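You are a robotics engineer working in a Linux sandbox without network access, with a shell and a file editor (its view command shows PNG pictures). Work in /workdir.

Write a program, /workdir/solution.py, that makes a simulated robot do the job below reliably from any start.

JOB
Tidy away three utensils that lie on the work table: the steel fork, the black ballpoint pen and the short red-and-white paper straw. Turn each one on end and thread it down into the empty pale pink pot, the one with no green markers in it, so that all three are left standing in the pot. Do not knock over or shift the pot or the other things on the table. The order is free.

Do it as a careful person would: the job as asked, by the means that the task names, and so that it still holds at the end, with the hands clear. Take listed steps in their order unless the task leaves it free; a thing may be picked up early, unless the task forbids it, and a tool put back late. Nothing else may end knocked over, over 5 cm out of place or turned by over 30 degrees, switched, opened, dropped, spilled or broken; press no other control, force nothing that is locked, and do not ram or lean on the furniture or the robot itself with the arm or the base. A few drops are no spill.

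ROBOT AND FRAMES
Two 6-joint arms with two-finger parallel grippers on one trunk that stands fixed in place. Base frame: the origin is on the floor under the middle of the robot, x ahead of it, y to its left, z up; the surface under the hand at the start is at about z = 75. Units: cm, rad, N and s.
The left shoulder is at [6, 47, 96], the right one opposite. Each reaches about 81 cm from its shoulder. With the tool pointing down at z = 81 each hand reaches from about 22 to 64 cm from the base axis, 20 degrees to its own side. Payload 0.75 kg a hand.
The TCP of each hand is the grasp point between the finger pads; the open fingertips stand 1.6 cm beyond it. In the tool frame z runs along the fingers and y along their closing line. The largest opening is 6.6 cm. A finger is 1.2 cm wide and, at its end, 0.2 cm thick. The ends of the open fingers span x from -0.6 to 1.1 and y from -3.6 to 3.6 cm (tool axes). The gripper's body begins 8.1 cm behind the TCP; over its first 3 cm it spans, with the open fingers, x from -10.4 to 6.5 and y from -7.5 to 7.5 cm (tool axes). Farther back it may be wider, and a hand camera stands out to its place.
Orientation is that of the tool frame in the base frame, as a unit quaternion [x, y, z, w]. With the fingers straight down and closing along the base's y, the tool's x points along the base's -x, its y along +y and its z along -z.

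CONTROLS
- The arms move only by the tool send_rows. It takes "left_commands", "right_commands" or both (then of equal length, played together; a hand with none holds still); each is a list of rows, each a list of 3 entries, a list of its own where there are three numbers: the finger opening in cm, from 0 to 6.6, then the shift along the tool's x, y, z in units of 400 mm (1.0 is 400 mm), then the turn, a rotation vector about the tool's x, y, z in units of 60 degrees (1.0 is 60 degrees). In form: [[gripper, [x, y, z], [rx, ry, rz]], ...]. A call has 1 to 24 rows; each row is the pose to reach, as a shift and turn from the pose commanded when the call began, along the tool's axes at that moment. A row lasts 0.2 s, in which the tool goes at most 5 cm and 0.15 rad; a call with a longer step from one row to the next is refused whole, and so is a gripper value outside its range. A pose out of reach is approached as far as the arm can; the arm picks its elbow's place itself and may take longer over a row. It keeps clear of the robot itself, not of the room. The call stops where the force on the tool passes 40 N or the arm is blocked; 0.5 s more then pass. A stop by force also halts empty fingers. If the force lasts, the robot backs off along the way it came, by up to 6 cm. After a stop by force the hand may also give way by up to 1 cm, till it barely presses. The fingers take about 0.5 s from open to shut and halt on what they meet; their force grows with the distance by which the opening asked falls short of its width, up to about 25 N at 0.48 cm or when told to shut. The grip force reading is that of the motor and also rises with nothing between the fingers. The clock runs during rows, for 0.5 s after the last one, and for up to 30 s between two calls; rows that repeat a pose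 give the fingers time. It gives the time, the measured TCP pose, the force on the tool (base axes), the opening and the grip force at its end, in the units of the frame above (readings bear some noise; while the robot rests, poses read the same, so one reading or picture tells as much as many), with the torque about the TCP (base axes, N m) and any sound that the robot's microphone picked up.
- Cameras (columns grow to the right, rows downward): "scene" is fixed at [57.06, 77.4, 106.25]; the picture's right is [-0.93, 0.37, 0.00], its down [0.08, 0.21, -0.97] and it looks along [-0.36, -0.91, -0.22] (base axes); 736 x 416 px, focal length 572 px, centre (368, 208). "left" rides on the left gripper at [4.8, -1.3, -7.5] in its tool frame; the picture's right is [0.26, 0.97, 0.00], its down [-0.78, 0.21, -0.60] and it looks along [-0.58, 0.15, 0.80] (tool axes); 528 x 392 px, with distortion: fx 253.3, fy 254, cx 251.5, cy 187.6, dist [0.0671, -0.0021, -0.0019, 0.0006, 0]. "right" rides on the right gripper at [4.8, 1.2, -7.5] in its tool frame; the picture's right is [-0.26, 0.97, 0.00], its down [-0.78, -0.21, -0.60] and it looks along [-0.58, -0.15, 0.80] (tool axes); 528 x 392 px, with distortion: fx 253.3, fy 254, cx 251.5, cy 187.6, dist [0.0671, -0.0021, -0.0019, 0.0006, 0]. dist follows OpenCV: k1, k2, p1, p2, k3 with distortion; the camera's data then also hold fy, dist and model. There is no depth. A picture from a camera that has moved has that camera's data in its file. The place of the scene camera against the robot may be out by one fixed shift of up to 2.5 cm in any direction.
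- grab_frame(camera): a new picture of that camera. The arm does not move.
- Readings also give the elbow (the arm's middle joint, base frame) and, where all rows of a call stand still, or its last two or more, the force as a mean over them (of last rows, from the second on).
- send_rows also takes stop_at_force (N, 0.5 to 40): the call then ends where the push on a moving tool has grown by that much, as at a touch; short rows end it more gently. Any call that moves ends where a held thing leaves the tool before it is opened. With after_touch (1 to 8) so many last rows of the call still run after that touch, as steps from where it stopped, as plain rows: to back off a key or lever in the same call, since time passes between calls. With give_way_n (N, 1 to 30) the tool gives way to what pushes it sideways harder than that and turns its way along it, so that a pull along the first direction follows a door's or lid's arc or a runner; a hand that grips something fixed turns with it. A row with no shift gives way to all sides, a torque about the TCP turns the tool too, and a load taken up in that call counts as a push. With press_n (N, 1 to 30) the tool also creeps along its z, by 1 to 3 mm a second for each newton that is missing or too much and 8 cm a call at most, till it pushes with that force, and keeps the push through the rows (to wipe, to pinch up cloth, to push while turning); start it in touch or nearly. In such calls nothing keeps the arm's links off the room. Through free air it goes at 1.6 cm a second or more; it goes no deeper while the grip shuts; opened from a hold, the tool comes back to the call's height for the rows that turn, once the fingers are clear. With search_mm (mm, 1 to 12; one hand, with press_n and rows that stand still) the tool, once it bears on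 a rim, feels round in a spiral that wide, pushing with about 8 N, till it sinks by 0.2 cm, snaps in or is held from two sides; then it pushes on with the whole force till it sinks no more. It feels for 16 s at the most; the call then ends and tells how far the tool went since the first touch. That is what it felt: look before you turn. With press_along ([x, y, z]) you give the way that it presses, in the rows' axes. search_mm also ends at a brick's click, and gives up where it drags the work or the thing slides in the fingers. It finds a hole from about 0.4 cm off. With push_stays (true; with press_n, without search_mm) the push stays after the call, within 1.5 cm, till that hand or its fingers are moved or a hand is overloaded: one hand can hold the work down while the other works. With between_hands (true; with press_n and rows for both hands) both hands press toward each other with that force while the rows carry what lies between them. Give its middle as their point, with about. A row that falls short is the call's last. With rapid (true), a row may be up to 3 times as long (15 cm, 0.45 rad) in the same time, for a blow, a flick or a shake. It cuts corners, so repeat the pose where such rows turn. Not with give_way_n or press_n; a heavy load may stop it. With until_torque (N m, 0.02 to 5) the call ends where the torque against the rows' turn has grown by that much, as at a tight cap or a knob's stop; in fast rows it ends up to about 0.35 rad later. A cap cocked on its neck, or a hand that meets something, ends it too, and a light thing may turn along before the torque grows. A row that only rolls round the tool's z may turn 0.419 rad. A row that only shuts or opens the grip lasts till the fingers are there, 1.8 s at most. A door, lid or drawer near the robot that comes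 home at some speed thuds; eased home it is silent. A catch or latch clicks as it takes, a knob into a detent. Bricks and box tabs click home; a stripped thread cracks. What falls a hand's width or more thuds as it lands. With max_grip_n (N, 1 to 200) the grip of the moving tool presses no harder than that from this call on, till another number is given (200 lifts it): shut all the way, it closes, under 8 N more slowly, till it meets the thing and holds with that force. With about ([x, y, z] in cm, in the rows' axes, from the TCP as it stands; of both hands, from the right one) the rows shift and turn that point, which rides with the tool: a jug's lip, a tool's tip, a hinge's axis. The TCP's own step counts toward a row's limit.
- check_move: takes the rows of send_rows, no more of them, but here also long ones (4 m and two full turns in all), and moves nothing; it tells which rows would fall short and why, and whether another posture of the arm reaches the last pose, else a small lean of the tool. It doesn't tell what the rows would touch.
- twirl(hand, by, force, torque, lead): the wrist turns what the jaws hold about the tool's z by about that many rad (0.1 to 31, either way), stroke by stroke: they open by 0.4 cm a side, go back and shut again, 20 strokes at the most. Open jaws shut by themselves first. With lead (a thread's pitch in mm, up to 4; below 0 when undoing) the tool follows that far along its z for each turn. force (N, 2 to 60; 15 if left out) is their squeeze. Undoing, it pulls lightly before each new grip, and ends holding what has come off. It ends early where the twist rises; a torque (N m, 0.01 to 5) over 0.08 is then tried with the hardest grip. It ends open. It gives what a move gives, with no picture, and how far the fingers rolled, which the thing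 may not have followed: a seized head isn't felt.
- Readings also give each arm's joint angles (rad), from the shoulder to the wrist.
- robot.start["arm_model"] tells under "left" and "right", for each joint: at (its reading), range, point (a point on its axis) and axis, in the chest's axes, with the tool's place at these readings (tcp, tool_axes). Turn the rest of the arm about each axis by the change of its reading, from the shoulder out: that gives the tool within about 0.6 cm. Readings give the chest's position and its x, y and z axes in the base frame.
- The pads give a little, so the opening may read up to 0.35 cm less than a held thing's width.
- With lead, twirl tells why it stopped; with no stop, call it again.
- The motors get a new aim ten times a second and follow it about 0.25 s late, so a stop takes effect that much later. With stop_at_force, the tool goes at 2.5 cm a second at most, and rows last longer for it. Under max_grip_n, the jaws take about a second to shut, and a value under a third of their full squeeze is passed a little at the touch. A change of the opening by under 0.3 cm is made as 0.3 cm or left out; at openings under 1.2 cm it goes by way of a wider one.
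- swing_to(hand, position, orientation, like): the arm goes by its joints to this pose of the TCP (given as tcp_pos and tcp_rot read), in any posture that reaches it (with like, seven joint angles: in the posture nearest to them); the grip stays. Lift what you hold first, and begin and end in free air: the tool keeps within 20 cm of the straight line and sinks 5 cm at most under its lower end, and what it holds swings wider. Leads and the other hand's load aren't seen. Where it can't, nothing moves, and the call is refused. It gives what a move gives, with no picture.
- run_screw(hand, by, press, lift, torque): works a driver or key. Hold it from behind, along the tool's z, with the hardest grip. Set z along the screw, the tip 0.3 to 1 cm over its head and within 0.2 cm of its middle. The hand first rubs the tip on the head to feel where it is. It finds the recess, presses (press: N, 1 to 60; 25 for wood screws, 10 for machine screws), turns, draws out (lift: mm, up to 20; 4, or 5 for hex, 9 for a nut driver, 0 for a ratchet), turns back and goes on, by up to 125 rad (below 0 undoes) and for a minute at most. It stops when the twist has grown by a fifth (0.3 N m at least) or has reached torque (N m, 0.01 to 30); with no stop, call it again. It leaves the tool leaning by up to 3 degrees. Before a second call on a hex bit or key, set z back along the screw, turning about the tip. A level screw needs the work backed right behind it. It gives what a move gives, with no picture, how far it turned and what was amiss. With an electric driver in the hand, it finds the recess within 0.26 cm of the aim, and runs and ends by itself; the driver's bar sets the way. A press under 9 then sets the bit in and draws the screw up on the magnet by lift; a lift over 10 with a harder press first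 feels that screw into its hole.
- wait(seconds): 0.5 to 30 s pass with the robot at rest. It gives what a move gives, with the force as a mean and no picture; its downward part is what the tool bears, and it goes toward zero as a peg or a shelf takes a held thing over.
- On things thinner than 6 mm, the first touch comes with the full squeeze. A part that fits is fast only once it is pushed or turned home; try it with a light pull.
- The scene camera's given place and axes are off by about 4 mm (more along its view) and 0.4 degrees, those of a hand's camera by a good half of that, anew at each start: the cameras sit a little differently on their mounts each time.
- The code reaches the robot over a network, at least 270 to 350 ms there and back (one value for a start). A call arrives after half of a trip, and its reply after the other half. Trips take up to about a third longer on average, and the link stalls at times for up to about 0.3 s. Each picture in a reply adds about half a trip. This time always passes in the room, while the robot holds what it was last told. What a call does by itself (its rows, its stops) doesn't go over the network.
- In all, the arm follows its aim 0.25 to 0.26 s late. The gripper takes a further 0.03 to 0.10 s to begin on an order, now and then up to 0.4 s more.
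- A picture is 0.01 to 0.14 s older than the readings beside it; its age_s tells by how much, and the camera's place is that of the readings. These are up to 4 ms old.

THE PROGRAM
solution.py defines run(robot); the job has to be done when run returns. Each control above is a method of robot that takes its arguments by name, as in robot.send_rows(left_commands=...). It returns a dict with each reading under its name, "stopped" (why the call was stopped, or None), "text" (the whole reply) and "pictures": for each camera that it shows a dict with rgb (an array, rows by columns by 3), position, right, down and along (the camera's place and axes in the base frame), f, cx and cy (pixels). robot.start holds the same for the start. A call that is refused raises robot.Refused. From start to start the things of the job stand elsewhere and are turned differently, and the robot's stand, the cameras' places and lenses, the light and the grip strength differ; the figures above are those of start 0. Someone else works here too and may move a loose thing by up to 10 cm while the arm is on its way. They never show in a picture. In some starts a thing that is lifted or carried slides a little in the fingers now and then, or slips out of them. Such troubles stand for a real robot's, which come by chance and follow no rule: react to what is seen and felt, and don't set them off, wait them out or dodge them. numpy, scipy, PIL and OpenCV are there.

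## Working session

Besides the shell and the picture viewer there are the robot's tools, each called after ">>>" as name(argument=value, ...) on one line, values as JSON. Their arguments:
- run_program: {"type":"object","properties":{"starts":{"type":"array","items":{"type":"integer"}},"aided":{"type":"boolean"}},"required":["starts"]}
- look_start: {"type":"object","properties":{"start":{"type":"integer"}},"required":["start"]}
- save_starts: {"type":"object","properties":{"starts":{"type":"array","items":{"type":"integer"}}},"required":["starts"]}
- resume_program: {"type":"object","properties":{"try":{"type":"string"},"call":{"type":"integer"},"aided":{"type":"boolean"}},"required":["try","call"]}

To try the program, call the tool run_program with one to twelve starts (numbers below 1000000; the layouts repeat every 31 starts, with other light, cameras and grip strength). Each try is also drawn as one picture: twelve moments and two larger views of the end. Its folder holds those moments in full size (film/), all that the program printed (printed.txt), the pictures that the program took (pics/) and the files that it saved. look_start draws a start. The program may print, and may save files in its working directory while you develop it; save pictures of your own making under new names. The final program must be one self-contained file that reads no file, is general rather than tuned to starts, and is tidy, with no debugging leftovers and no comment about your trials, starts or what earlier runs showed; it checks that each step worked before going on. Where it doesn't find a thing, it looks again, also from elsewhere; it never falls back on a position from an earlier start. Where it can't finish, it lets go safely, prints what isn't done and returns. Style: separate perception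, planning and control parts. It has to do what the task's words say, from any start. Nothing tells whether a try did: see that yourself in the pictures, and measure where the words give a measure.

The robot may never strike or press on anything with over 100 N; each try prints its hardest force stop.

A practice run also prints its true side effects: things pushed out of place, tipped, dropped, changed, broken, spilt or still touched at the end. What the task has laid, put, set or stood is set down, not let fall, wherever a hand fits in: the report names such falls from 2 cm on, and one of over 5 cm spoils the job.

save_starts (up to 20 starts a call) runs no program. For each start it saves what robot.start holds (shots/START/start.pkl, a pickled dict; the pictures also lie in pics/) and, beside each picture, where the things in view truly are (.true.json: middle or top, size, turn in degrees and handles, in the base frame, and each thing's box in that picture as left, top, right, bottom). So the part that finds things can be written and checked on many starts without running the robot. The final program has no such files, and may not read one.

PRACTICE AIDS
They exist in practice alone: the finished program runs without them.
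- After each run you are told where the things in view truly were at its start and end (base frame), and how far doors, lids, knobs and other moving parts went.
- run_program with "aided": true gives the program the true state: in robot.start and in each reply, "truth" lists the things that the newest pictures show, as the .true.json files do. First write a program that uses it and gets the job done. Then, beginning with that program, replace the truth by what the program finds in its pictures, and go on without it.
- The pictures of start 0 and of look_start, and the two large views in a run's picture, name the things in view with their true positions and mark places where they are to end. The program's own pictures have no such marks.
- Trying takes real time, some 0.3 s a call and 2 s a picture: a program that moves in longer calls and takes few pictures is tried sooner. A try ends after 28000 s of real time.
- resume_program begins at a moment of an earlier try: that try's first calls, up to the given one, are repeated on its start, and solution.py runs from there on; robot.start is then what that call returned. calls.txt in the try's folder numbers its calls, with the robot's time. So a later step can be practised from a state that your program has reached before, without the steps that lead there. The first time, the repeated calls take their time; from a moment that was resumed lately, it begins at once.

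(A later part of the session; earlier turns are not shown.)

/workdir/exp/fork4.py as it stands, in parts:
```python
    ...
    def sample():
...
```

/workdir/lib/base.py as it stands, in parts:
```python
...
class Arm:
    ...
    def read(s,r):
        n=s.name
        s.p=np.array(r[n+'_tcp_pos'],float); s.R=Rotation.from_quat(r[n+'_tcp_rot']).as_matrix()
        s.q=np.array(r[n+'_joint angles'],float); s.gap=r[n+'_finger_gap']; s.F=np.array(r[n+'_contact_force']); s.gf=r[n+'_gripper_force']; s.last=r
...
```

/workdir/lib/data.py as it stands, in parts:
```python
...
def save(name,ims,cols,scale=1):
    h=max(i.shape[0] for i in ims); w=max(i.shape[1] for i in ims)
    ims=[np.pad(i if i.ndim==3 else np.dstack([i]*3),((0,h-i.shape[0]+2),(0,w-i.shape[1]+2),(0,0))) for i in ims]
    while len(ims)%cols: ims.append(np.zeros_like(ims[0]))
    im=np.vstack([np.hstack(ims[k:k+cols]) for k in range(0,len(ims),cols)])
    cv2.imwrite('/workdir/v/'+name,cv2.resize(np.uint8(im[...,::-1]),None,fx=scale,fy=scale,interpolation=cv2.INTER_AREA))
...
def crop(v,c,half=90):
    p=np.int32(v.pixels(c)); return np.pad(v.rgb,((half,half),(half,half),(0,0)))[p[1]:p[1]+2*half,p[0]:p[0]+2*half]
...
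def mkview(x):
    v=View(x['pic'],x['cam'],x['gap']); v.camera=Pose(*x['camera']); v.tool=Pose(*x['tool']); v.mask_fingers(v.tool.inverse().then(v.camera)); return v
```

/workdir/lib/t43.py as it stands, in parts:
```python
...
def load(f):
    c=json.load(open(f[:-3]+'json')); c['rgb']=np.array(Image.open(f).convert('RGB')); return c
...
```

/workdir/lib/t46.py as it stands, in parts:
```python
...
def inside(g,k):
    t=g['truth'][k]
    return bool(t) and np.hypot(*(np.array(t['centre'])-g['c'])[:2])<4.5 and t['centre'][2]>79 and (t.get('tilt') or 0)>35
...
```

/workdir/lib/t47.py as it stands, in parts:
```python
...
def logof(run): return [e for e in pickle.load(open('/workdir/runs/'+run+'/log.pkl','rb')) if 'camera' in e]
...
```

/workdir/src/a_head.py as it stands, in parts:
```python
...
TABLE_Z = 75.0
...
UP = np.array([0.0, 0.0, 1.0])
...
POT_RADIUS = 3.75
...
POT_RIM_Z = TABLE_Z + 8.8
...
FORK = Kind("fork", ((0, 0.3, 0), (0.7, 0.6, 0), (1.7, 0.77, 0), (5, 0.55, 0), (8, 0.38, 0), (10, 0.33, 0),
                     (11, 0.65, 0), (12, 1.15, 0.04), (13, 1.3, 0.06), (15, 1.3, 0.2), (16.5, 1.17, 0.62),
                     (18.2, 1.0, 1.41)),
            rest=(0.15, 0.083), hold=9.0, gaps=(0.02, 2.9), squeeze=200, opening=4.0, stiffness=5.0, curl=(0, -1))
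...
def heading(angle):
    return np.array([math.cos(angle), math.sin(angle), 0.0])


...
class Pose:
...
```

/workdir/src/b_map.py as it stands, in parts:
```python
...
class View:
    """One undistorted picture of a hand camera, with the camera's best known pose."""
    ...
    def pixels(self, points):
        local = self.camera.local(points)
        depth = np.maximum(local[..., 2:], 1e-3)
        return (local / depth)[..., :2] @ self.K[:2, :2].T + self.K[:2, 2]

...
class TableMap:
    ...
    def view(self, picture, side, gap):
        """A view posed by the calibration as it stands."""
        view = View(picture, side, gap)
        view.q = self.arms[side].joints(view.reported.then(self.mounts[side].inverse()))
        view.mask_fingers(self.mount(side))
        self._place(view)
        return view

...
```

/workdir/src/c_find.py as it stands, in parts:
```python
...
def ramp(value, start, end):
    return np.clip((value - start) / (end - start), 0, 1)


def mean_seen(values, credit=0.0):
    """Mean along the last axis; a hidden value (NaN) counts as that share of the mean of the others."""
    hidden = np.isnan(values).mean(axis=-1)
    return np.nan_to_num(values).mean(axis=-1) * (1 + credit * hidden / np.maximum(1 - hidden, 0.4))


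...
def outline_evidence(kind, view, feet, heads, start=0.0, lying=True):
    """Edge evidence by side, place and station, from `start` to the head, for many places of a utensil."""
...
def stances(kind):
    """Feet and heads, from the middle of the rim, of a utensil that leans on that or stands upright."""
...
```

View /workdir/v/pos.png

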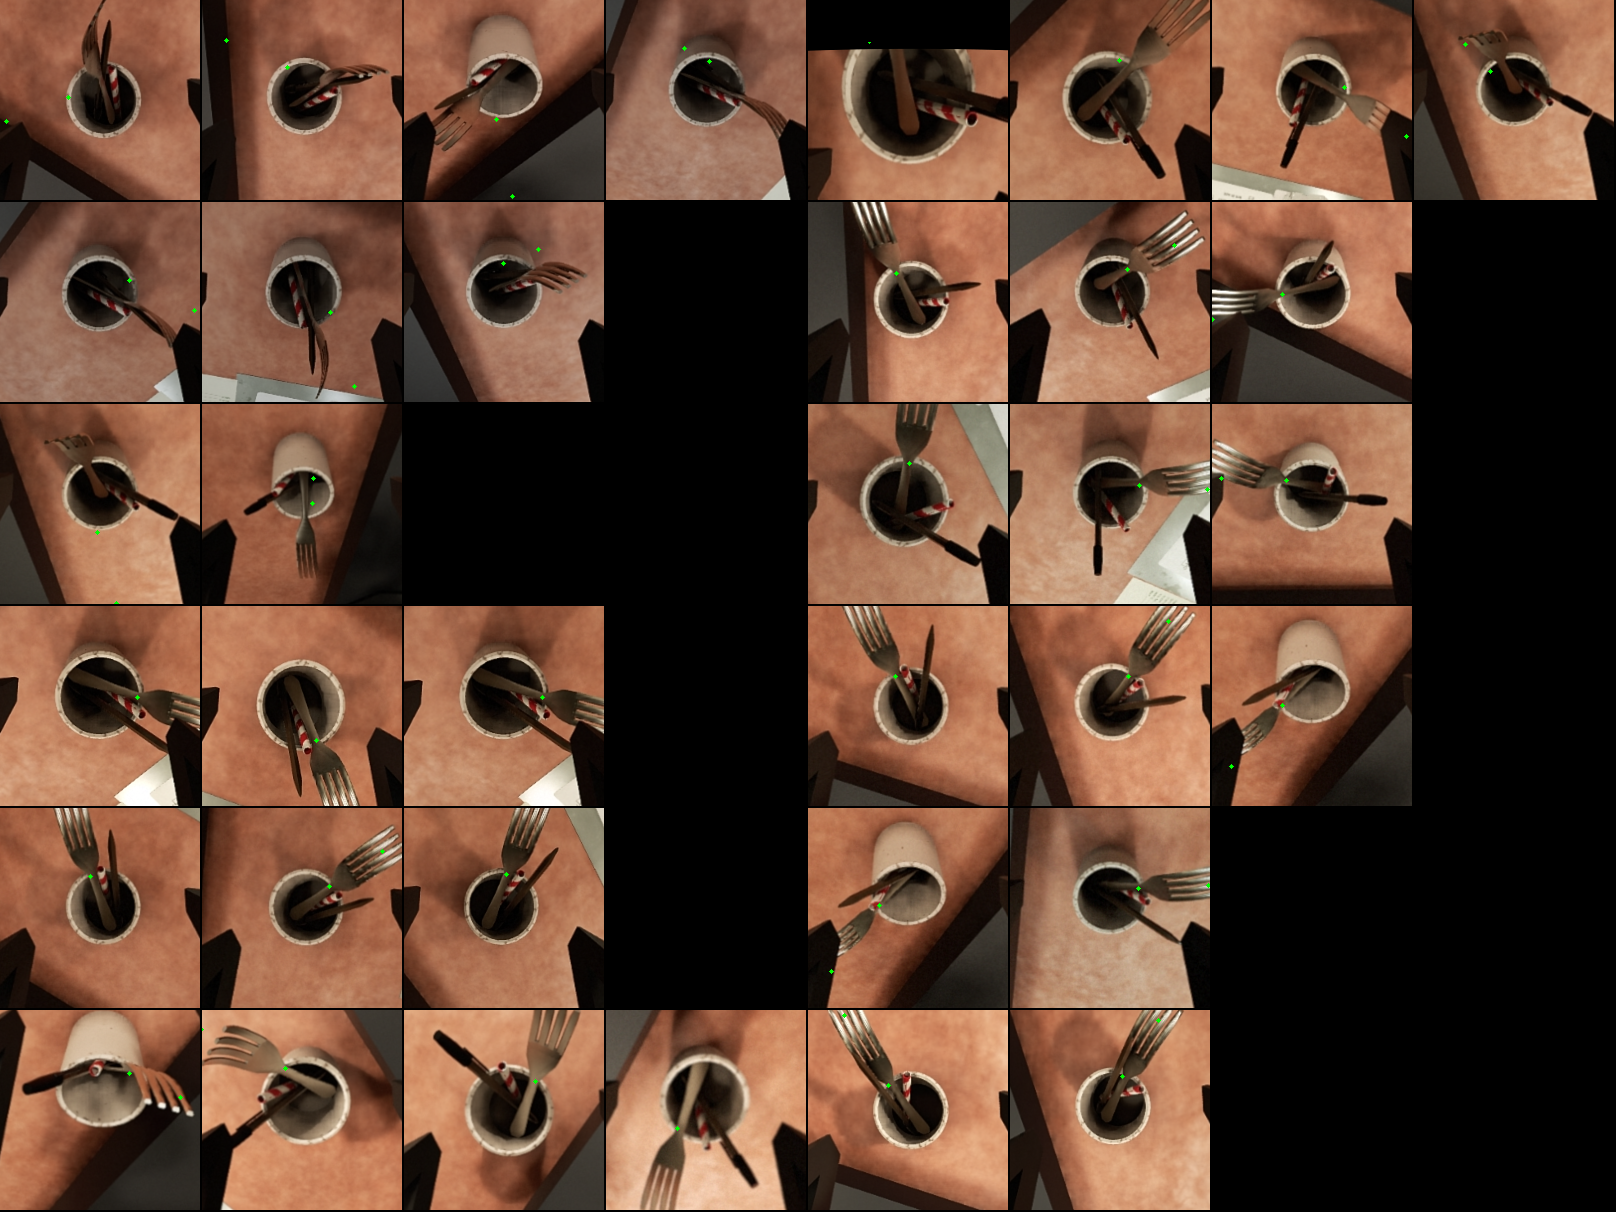

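View /workdir/v/neg.png

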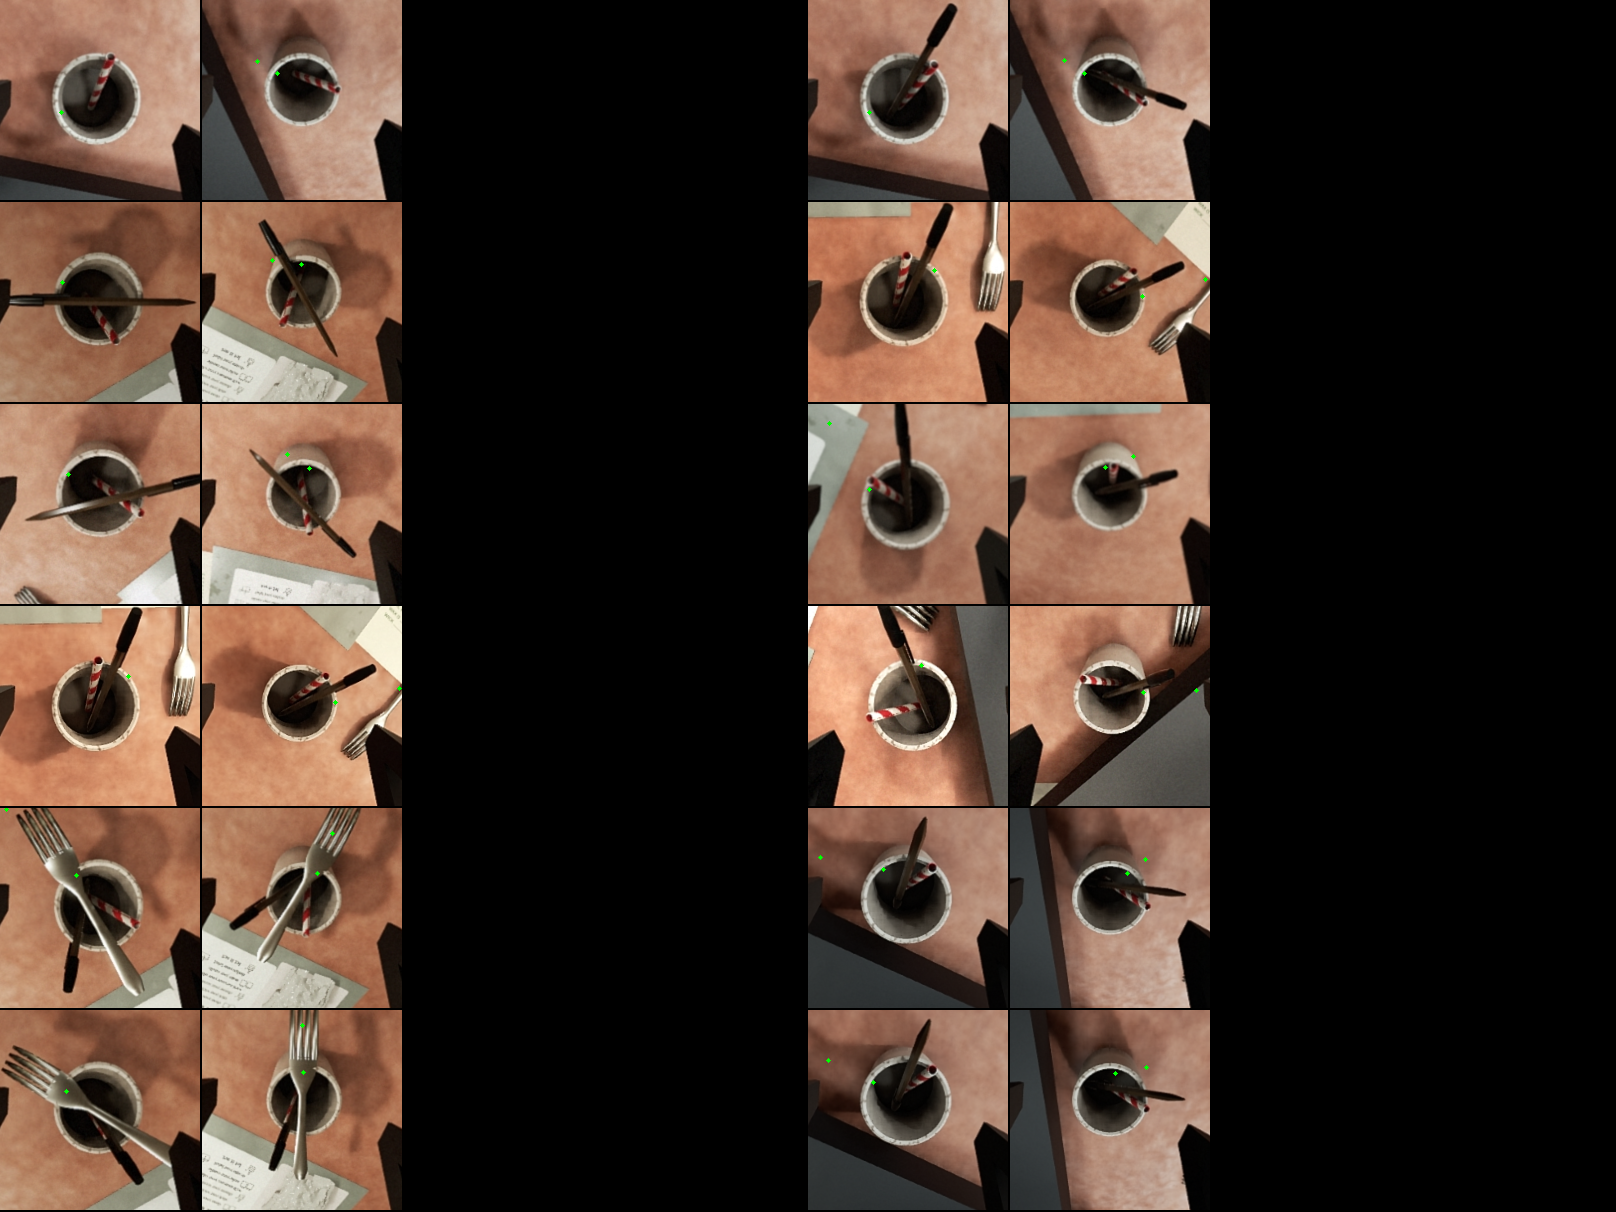

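```bash
cd /workdir && cat > lib/t48.py <<'E'
__name__='x'; exec(open('/workdir/lib/t47.py').read().split("k='fork'; f=R")[0])
import copy
out=[]
for g in G:
    rows=[]
    for r in g['rows']:
        e=logof(g['run'])[r['i']]; v=mkview(e)
        if np.linalg.norm(v.camera.p-r['pot'])<17: continue
        rows.append(dict(n=r['n'],pot=r['pot'],rgb=v.rgb,clear=v.clear,K=v.K,camera=(v.camera.p,v.camera.R)))
    if len(rows)>1 and all(np.linalg.norm(a['camera'][0]-b['camera'][0])>2 for a,b in itertools.combinations(rows,2)):
        t=g['truth']['fork']
        out.append(dict(run=g['run'],rows=rows,inside={k:inside(g,k) for k in TN},truth=g['truth'],c=g['c']))
pickle.dump(out,open('/workdir/keep/potviews.pkl','wb')); print(len(out),sum(g['inside']['fork'] for g in out))
E
python lib/t48.py; free -g | head -2
cat > lib/t49.py <<'E'
import sys,copy
sys.path.insert(0,'/workdir/lib'); from data import *
G=pickle.load(open('/workdir/keep/potviews.pkl','rb'))
def mk(r):
    v=View.__new__(View); v.rgb,v.clear,v.K,v.camera=r['rgb'],r['clear'],r['K'],Pose(*r['camera']); return v
FEET,HEADS=stances(FORK)
def without_pot(view,pot):
    ring=pot+(POT_RADIUS+0.15)*np.array([heading(a) for a in np.linspace(0,2*math.pi,24)])
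    hull=cv2.convexHull(np.int32(view.pixels(np.vstack([ring,ring-(POT_RIM_Z-TABLE_Z)*UP]))))
    other=copy.copy(view); other.clear=cv2.fillConvexPoly(view.clear.copy(),hull,0); return other
def fit_of(view,pot,start):
    ev=outline_evidence(FORK,view,pot+FEET,pot+HEADS,start=start,lying=False)
    sides=mean_seen(ev.reshape(2,len(FEET),3,-1),0.85)
    return np.mean(np.sqrt(0.7*sides.min(axis=0)+0.3*sides.max(axis=0)),axis=-1)**2,np.isfinite(ev).mean(axis=(0,2))
def tines(view,feet,heads):
    axis=(heads-feet)/FORK.length; res=[]
    for at in (14.6,15.4,16.2):
        centres=feet+at*axis; across=np.cross(axis,centres-view.camera.p); across/=np.linalg.norm(across,axis=1,keepdims=True)
        prof=view.sample(view.tones,centres[:,None]+np.arange(-22,23)[:,None]*0.07*across[:,None])[...,:2]
        best=0
        for half in (3,4,5):
            d=prof[:,half:]-prof[:,:-half]; n=d.shape[1]-5*half
            alt=np.array([(-1)**k*d[:,k*half:k*half+n] for k in range(6)])
            best=np.fmax(best,np.nanmax(np.maximum(alt.min(0),-alt.max(0)),axis=(1,2)))
        res.append(best)
    return np.array(res)
if __name__=='__main__':
    out=[]; t0=time.time()
    for j,g in list(enumerate(G))[int(sys.argv[1])::2]:
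        T=[]
        for r in g['rows']:
            v=mk(r); pot=r['pot']; rays=pot+HEADS-v.camera.p
            broad=np.linalg.norm(np.cross(HEADS-FEET,rays),axis=1)/np.linalg.norm(rays,axis=1)/FORK.length
            T.append(np.float16([broad,*fit_of(v,pot,10),*fit_of(without_pot(v,pot),pot,10),*tines(v,pot+FEET,pot+HEADS)]))
        out.append((j,T))
    pickle.dump(out,open('/tmp/tab%s.pkl'%sys.argv[1],'wb')); print(time.time()-t0,len(FEET))
E
(OMP_NUM_THREADS=1 python lib/t49.py 0 & OMP_NUM_THREADS=1 python lib/t49.py 1; wait)
```

```text
295 90
               total        used        free      shared  buff/cache   available
Mem:               3           0           1           0           2           3
134.85254502296448 7272
136.83317351341248 7272
```

```bash
cd /workdir && cat > lib/t50.py <<'E'
__name__='x'; exec(open('/workdir/lib/t49.py').read())
TB=dict(x for k in (0,1) for x in pickle.load(open('/tmp/tab%d.pkl'%k,'rb')))
TB={j:[np.float32(t) for t in T] for j,T in TB.items()}
def bridging(g):
    t=g['truth']['fork']; return bool(t) and not g['inside']['fork'] and t['centre'][2]>79
pos=[TB[j] for j,g in enumerate(G) if g['inside']['fork']]; posi=[j for j,g in enumerate(G) if g['inside']['fork']]
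negi=[j for j,g in enumerate(G) if not g['inside']['fork'] and not bridging(g)]; neg=[TB[j] for j in negi]
neg4=[(TB[a]+TB[b])[:4] for a,b in zip(negi,negi[1:]) if G[a]['run']==G[b]['run'] and len(TB[a])<4]
def pair(val,wt):
    def f(T):
        V=[wt(t)*np.array([val(t),np.ones_like(t[0])]) for t in T]
        return np.max([(a+b)[0]/np.maximum((a+b)[1],1) for a,b in itertools.combinations(V,2)],axis=0)
    return f
def pool(val,wt,fl=1):
    def f(T):
        V=sum(wt(t)*np.array([val(t),np.ones_like(t[0])]) for t in T); return V[0]/np.maximum(V[1],fl)
    return f
w0=lambda t:ramp(t[0],.1,.35); w1=lambda t:w0(t)*ramp(t[4],.2,.7)
tn=lambda t,a=.02,b=.12:np.nan_to_num(ramp(t[5:8],a,b)).mean(0)
one=lambda t:np.ones_like(t[0])
R={'old pair':pair(lambda t:t[1],w0),'nopot pair':pair(lambda t:t[3],w0),'nopot pool':pool(lambda t:t[3],w0),'nopot poolS':pool(lambda t:t[3],w1),
 'tines pair':pair(tn,one),'tines pool':pool(tn,one),
 'mix pair':pair(lambda t:.5*t[3]+.5*tn(t),one),'mix pool':pool(lambda t:.5*t[3]+.5*tn(t),one),'mix poolw':pool(lambda t:.5*t[3]+.5*tn(t),w0),
 'mix0 pool':pool(lambda t:.5*t[1]*w0(t)+.5*tn(t),one),'mix0 pair':pair(lambda t:.5*t[1]*w0(t)+.5*tn(t),one),
 'max pool':pool(lambda t:np.maximum(t[3],tn(t)),one)}
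if len(sys.argv)==1:
  print(len(pos),len(neg),len(neg4))
  for name,f in R.items():
    s=lambda L:np.sort([f(t).max() for t in L])
    print('%-12s'%name,'pos',s(pos)[:7],'p25 %.2f'%np.percentile(s(pos),25),'| neg',s(neg)[-5:],'| neg4',s(neg4)[-5:])
E
python lib/t50.py
```

```text
90 183 102
old pair     pos [0.29 0.32 0.35 0.41 0.42 0.43 0.45] p25 0.53 | neg [0.48 0.49 0.52 0.59 0.6 ] | neg4 [0.73 0.74 0.74 0.79 0.8 ]
nopot pair   pos [0.17 0.19 0.22 0.25 0.36 0.36 0.38] p25 0.50 | neg [0.36 0.37 0.4  0.44 0.48] | neg4 [0.38 0.39 0.4  0.47 0.48]
nopot pool   pos [0.12 0.15 0.15 0.25 0.26 0.35 0.35] p25 0.49 | neg [0.36 0.37 0.4  0.44 0.48] | neg4 [0.24 0.25 0.26 0.28 0.3 ]
nopot poolS  pos [0.12 0.17 0.17 0.27 0.3  0.34 0.36] p25 0.51 | neg [0.4  0.43 0.46 0.48 0.5 ] | neg4 [0.26 0.26 0.27 0.28 0.3 ]
tines pair   pos [0.5  0.54 0.55 0.58 0.66 0.67 0.76] p25 1.00 | neg [0.51 0.51 0.7  0.73 0.73] | neg4 [0.76 0.8  0.8  0.89 0.98]
tines pool   pos [0.36 0.37 0.5  0.51 0.58 0.67 0.67] p25 1.00 | neg [0.51 0.51 0.51 0.73 0.73] | neg4 [0.4  0.4  0.4  0.44 0.49]
mix pair     pos [0.3  0.32 0.39 0.43 0.44 0.47 0.48] p25 0.72 | neg [0.32 0.35 0.4  0.4  0.53] | neg4 [0.42 0.43 0.44 0.53 0.53]
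mix pool     pos [0.21 0.22 0.32 0.43 0.44 0.47 0.48] p25 0.70 | neg [0.3  0.32 0.35 0.4  0.53] | neg4 [0.23 0.23 0.25 0.28 0.3 ]
mix poolw    pos [0.21 0.22 0.32 0.43 0.47 0.48 0.51] p25 0.70 | neg [0.3  0.32 0.35 0.4  0.53] | neg4 [0.23 0.23 0.25 0.28 0.3 ]
mix0 pool    pos [0.23 0.24 0.34 0.45 0.46 0.49 0.49] p25 0.72 | neg [0.34 0.35 0.36 0.42 0.54] | neg4 [0.24 0.24 0.28 0.29 0.32]
mix0 pair    pos [0.32 0.34 0.4  0.45 0.46 0.49 0.49] p25 0.74 | neg [0.37 0.39 0.4  0.42 0.54] | neg4 [0.44 0.44 0.45 0.53 0.54]
max pool     pos [0.37 0.42 0.51 0.64 0.65 0.67 0.73] p25 1.00 | neg [0.54 0.55 0.57 0.73 0.73] | neg4 [0.41 0.42 0.42 0.45 0.52]
```

```bash
cd /workdir && cat > lib/t51.py <<'E'
import sys; sys.argv=['x','1']
exec(open('/workdir/lib/t50.py').read())
def second(val): return lambda T:np.sort([val(t) for t in T],axis=0)[-2]
def gpool(val): return lambda T:np.mean([np.sqrt(val(t)) for t in T],axis=0)**2
def gpair(val): return lambda T:np.mean(np.sort([np.sqrt(val(t)) for t in T],axis=0)[-2:],axis=0)**2
def mpair(val): return lambda T:np.mean(np.sort([val(t) for t in T],axis=0)[-2:],axis=0)
R={}
for a,b in ((.02,.12),(.01,.06),(.03,.2)):
    T_=lambda t,a=a,b=b:tn(t,a,b)
    R['2nd %g'%b]=second(T_); R['gpair %g'%b]=gpair(T_); R['gpool %g'%b]=gpool(T_)
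    R['mix2nd %g'%b]=second(lambda t,T_=T_:.35*t[1]*w0(t)+.65*T_(t))
    R['mixpool %g'%b]=pool(lambda t,T_=T_:.35*t[1]*w0(t)+.65*T_(t),one)
    R['mixgpool %g'%b]=gpool(lambda t,T_=T_:.35*t[1]*w0(t)+.65*T_(t))
for name,f in R.items():
    s=lambda L:np.sort([f(t).max() for t in L])
    print('%-13s'%name,'pos',s(pos)[:7],'p25 %.2f'%np.percentile(s(pos),25),'| neg',s(neg)[-5:],'| neg4',s(neg4)[-5:])
f=R['mixpool 0.12']; ims=[]
for L in (sorted(posi,key=lambda j:f(TB[j]).max())[:8],sorted(negi,key=lambda j:f(TB[j]).max())[-4:]):
  for j in L:
    g=G[j]; s=f(TB[j]); k=s.argmax(); print(g['run'],g['rows'][0]['n'],'%.2f'%s[k],[(round(float(t[1,k]),2),round(float(tn(t)[k]),2)) for t in TB[j]])
    for n in range(4):
        if n>=len(g['rows']): ims.append(np.zeros((200,200,3),np.uint8)); continue
        r=g['rows'][n]; v=mk(r); v.rgb=v.rgb.copy()
        for sh in (.55,.85): cv2.circle(v.rgb,tuple(np.int32(v.pixels(r['pot']+FEET[k]+(HEADS[k]-FEET[k])*sh)).tolist()),2,(0,255,0),-1)
        ims.append(cv2.resize(crop(v,r['pot']+2*UP,130),(200,200),interpolation=cv2.INTER_AREA))
save('pos.png',ims,8)
E
python lib/t51.py
```

```text
2nd 0.12      pos [0.03 0.17 0.2  0.33 0.5  0.52 0.52] p25 1.00 | neg [0.33 0.36 0.47 0.67 0.73] | neg4 [0.67 0.72 0.73 0.87 0.95]
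gpair 0.12    pos [0.25 0.44 0.5  0.53 0.62 0.62 0.74] p25 1.00 | neg [0.49 0.5  0.7  0.7  0.73] | neg4 [0.76 0.79 0.8  0.89 0.98]
gpool 0.12    pos [0.22 0.25 0.37 0.44 0.44 0.49 0.5 ] p25 1.00 | neg [0.42 0.45 0.49 0.7  0.73] | neg4 [0.23 0.23 0.27 0.33 0.38]
mix2nd 0.12   pos [0.13 0.16 0.2  0.31 0.34 0.38 0.38] p25 0.77 | neg [0.28 0.29 0.37 0.47 0.51] | neg4 [0.5  0.51 0.55 0.56 0.65]
mixpool 0.12  pos [0.28 0.28 0.39 0.48 0.49 0.49 0.54] p25 0.80 | neg [0.38 0.39 0.39 0.51 0.6 ] | neg4 [0.28 0.28 0.31 0.34 0.35]
mixgpool 0.12 pos [0.22 0.27 0.38 0.38 0.41 0.45 0.47] p25 0.80 | neg [0.32 0.32 0.38 0.51 0.57] | neg4 [0.21 0.21 0.25 0.26 0.29]
2nd 0.06      pos [0.13 0.33 0.33 0.38 0.67 0.7  0.77] p25 1.00 | neg [0.67 0.67 0.68 0.77 0.88] | neg4 [0.89 0.93 0.97 1.   1.  ]
gpair 0.06    pos [0.27 0.62 0.62 0.62 0.71 0.82 0.82] p25 1.00 | neg [0.73 0.75 0.77 0.88 0.92] | neg4 [0.94 0.96 0.98 1.   1.  ]
gpool 0.06    pos [0.27 0.4  0.44 0.44 0.52 0.62 0.62] p25 1.00 | neg [0.7  0.71 0.73 0.88 0.92] | neg4 [0.41 0.43 0.44 0.46 0.52]
mix2nd 0.06   pos [0.14 0.27 0.31 0.31 0.47 0.51 0.54] p25 0.79 | neg [0.49 0.5  0.5  0.59 0.6 ] | neg4 [0.6  0.6  0.63 0.65 0.68]
mixpool 0.06  pos [0.35 0.37 0.48 0.49 0.49 0.5  0.58] p25 0.81 | neg [0.5  0.5  0.51 0.63 0.7 ] | neg4 [0.34 0.36 0.39 0.4  0.42]
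mixgpool 0.06 pos [0.32 0.37 0.38 0.45 0.47 0.48 0.48] p25 0.81 | neg [0.49 0.5  0.51 0.63 0.69] | neg4 [0.31 0.33 0.33 0.33 0.39]
2nd 0.2       pos [0.   0.08 0.1  0.25 0.32 0.33 0.38] p25 0.90 | neg [0.33 0.33 0.33 0.51 0.53] | neg4 [0.58 0.67 0.67 0.67 0.82]
gpair 0.2     pos [0.25 0.34 0.36 0.41 0.52 0.56 0.65] p25 0.94 | neg [0.36 0.49 0.53 0.53 0.54] | neg4 [0.65 0.67 0.67 0.67 0.84]
gpool 0.2     pos [0.15 0.23 0.25 0.33 0.41 0.44 0.44] p25 0.88 | neg [0.33 0.36 0.49 0.53 0.54] | neg4 [0.17 0.18 0.2  0.27 0.33]
mix2nd 0.2    pos [0.09 0.1  0.15 0.25 0.25 0.29 0.29] p25 0.73 | neg [0.23 0.24 0.28 0.33 0.38] | neg4 [0.47 0.48 0.48 0.49 0.56]
mixpool 0.2   pos [0.18 0.27 0.29 0.48 0.49 0.49 0.5 ] p25 0.73 | neg [0.37 0.37 0.39 0.4  0.52] | neg4 [0.27 0.27 0.28 0.28 0.3 ]
mixgpool 0.2  pos [0.18 0.19 0.27 0.37 0.38 0.42 0.46] p25 0.72 | neg [0.27 0.31 0.38 0.39 0.47] | neg4 [0.2  0.2  0.2  0.23 0.25]
027_start114 133 0.28 [(0.06, 0.35), (0.11, 0.36), (0.12, 0.46), (0.06, 0.33)]
027_start114 180 0.28 [(0.06, 0.09), (0.16, 0.0), (0.14, 1.0)]
023_start95 188 0.39 [(0.19, 0.74), (0.2, 0.33), (0.1, 0.45)]
015_start75 137 0.48 [(0.14, 0.33), (0.11, 1.0)]
014_start74 192 0.49 [(0.19, 0.0), (0.75, 1.0)]
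023_start94 226 0.49 [(0.24, 0.0), (0.71, 1.0)]
023_start95 192 0.54 [(0.1, 0.52), (0.16, 1.0)]
014_start65 169 0.57 [(0.72, 1.0), (0.03, 0.0), (0.4, 1.0)]
026_start109 98 0.39 [(0.17, 0.67), (0.18, 0.33)]
024_start104 120 0.39 [(0.08, 0.0), (0.48, 0.94)]
034_start4 97 0.51 [(0.11, 0.73), (0.08, 0.74)]
026_start134 100 0.60 [(0.49, 1.0), (0.22, 0.45)]
```

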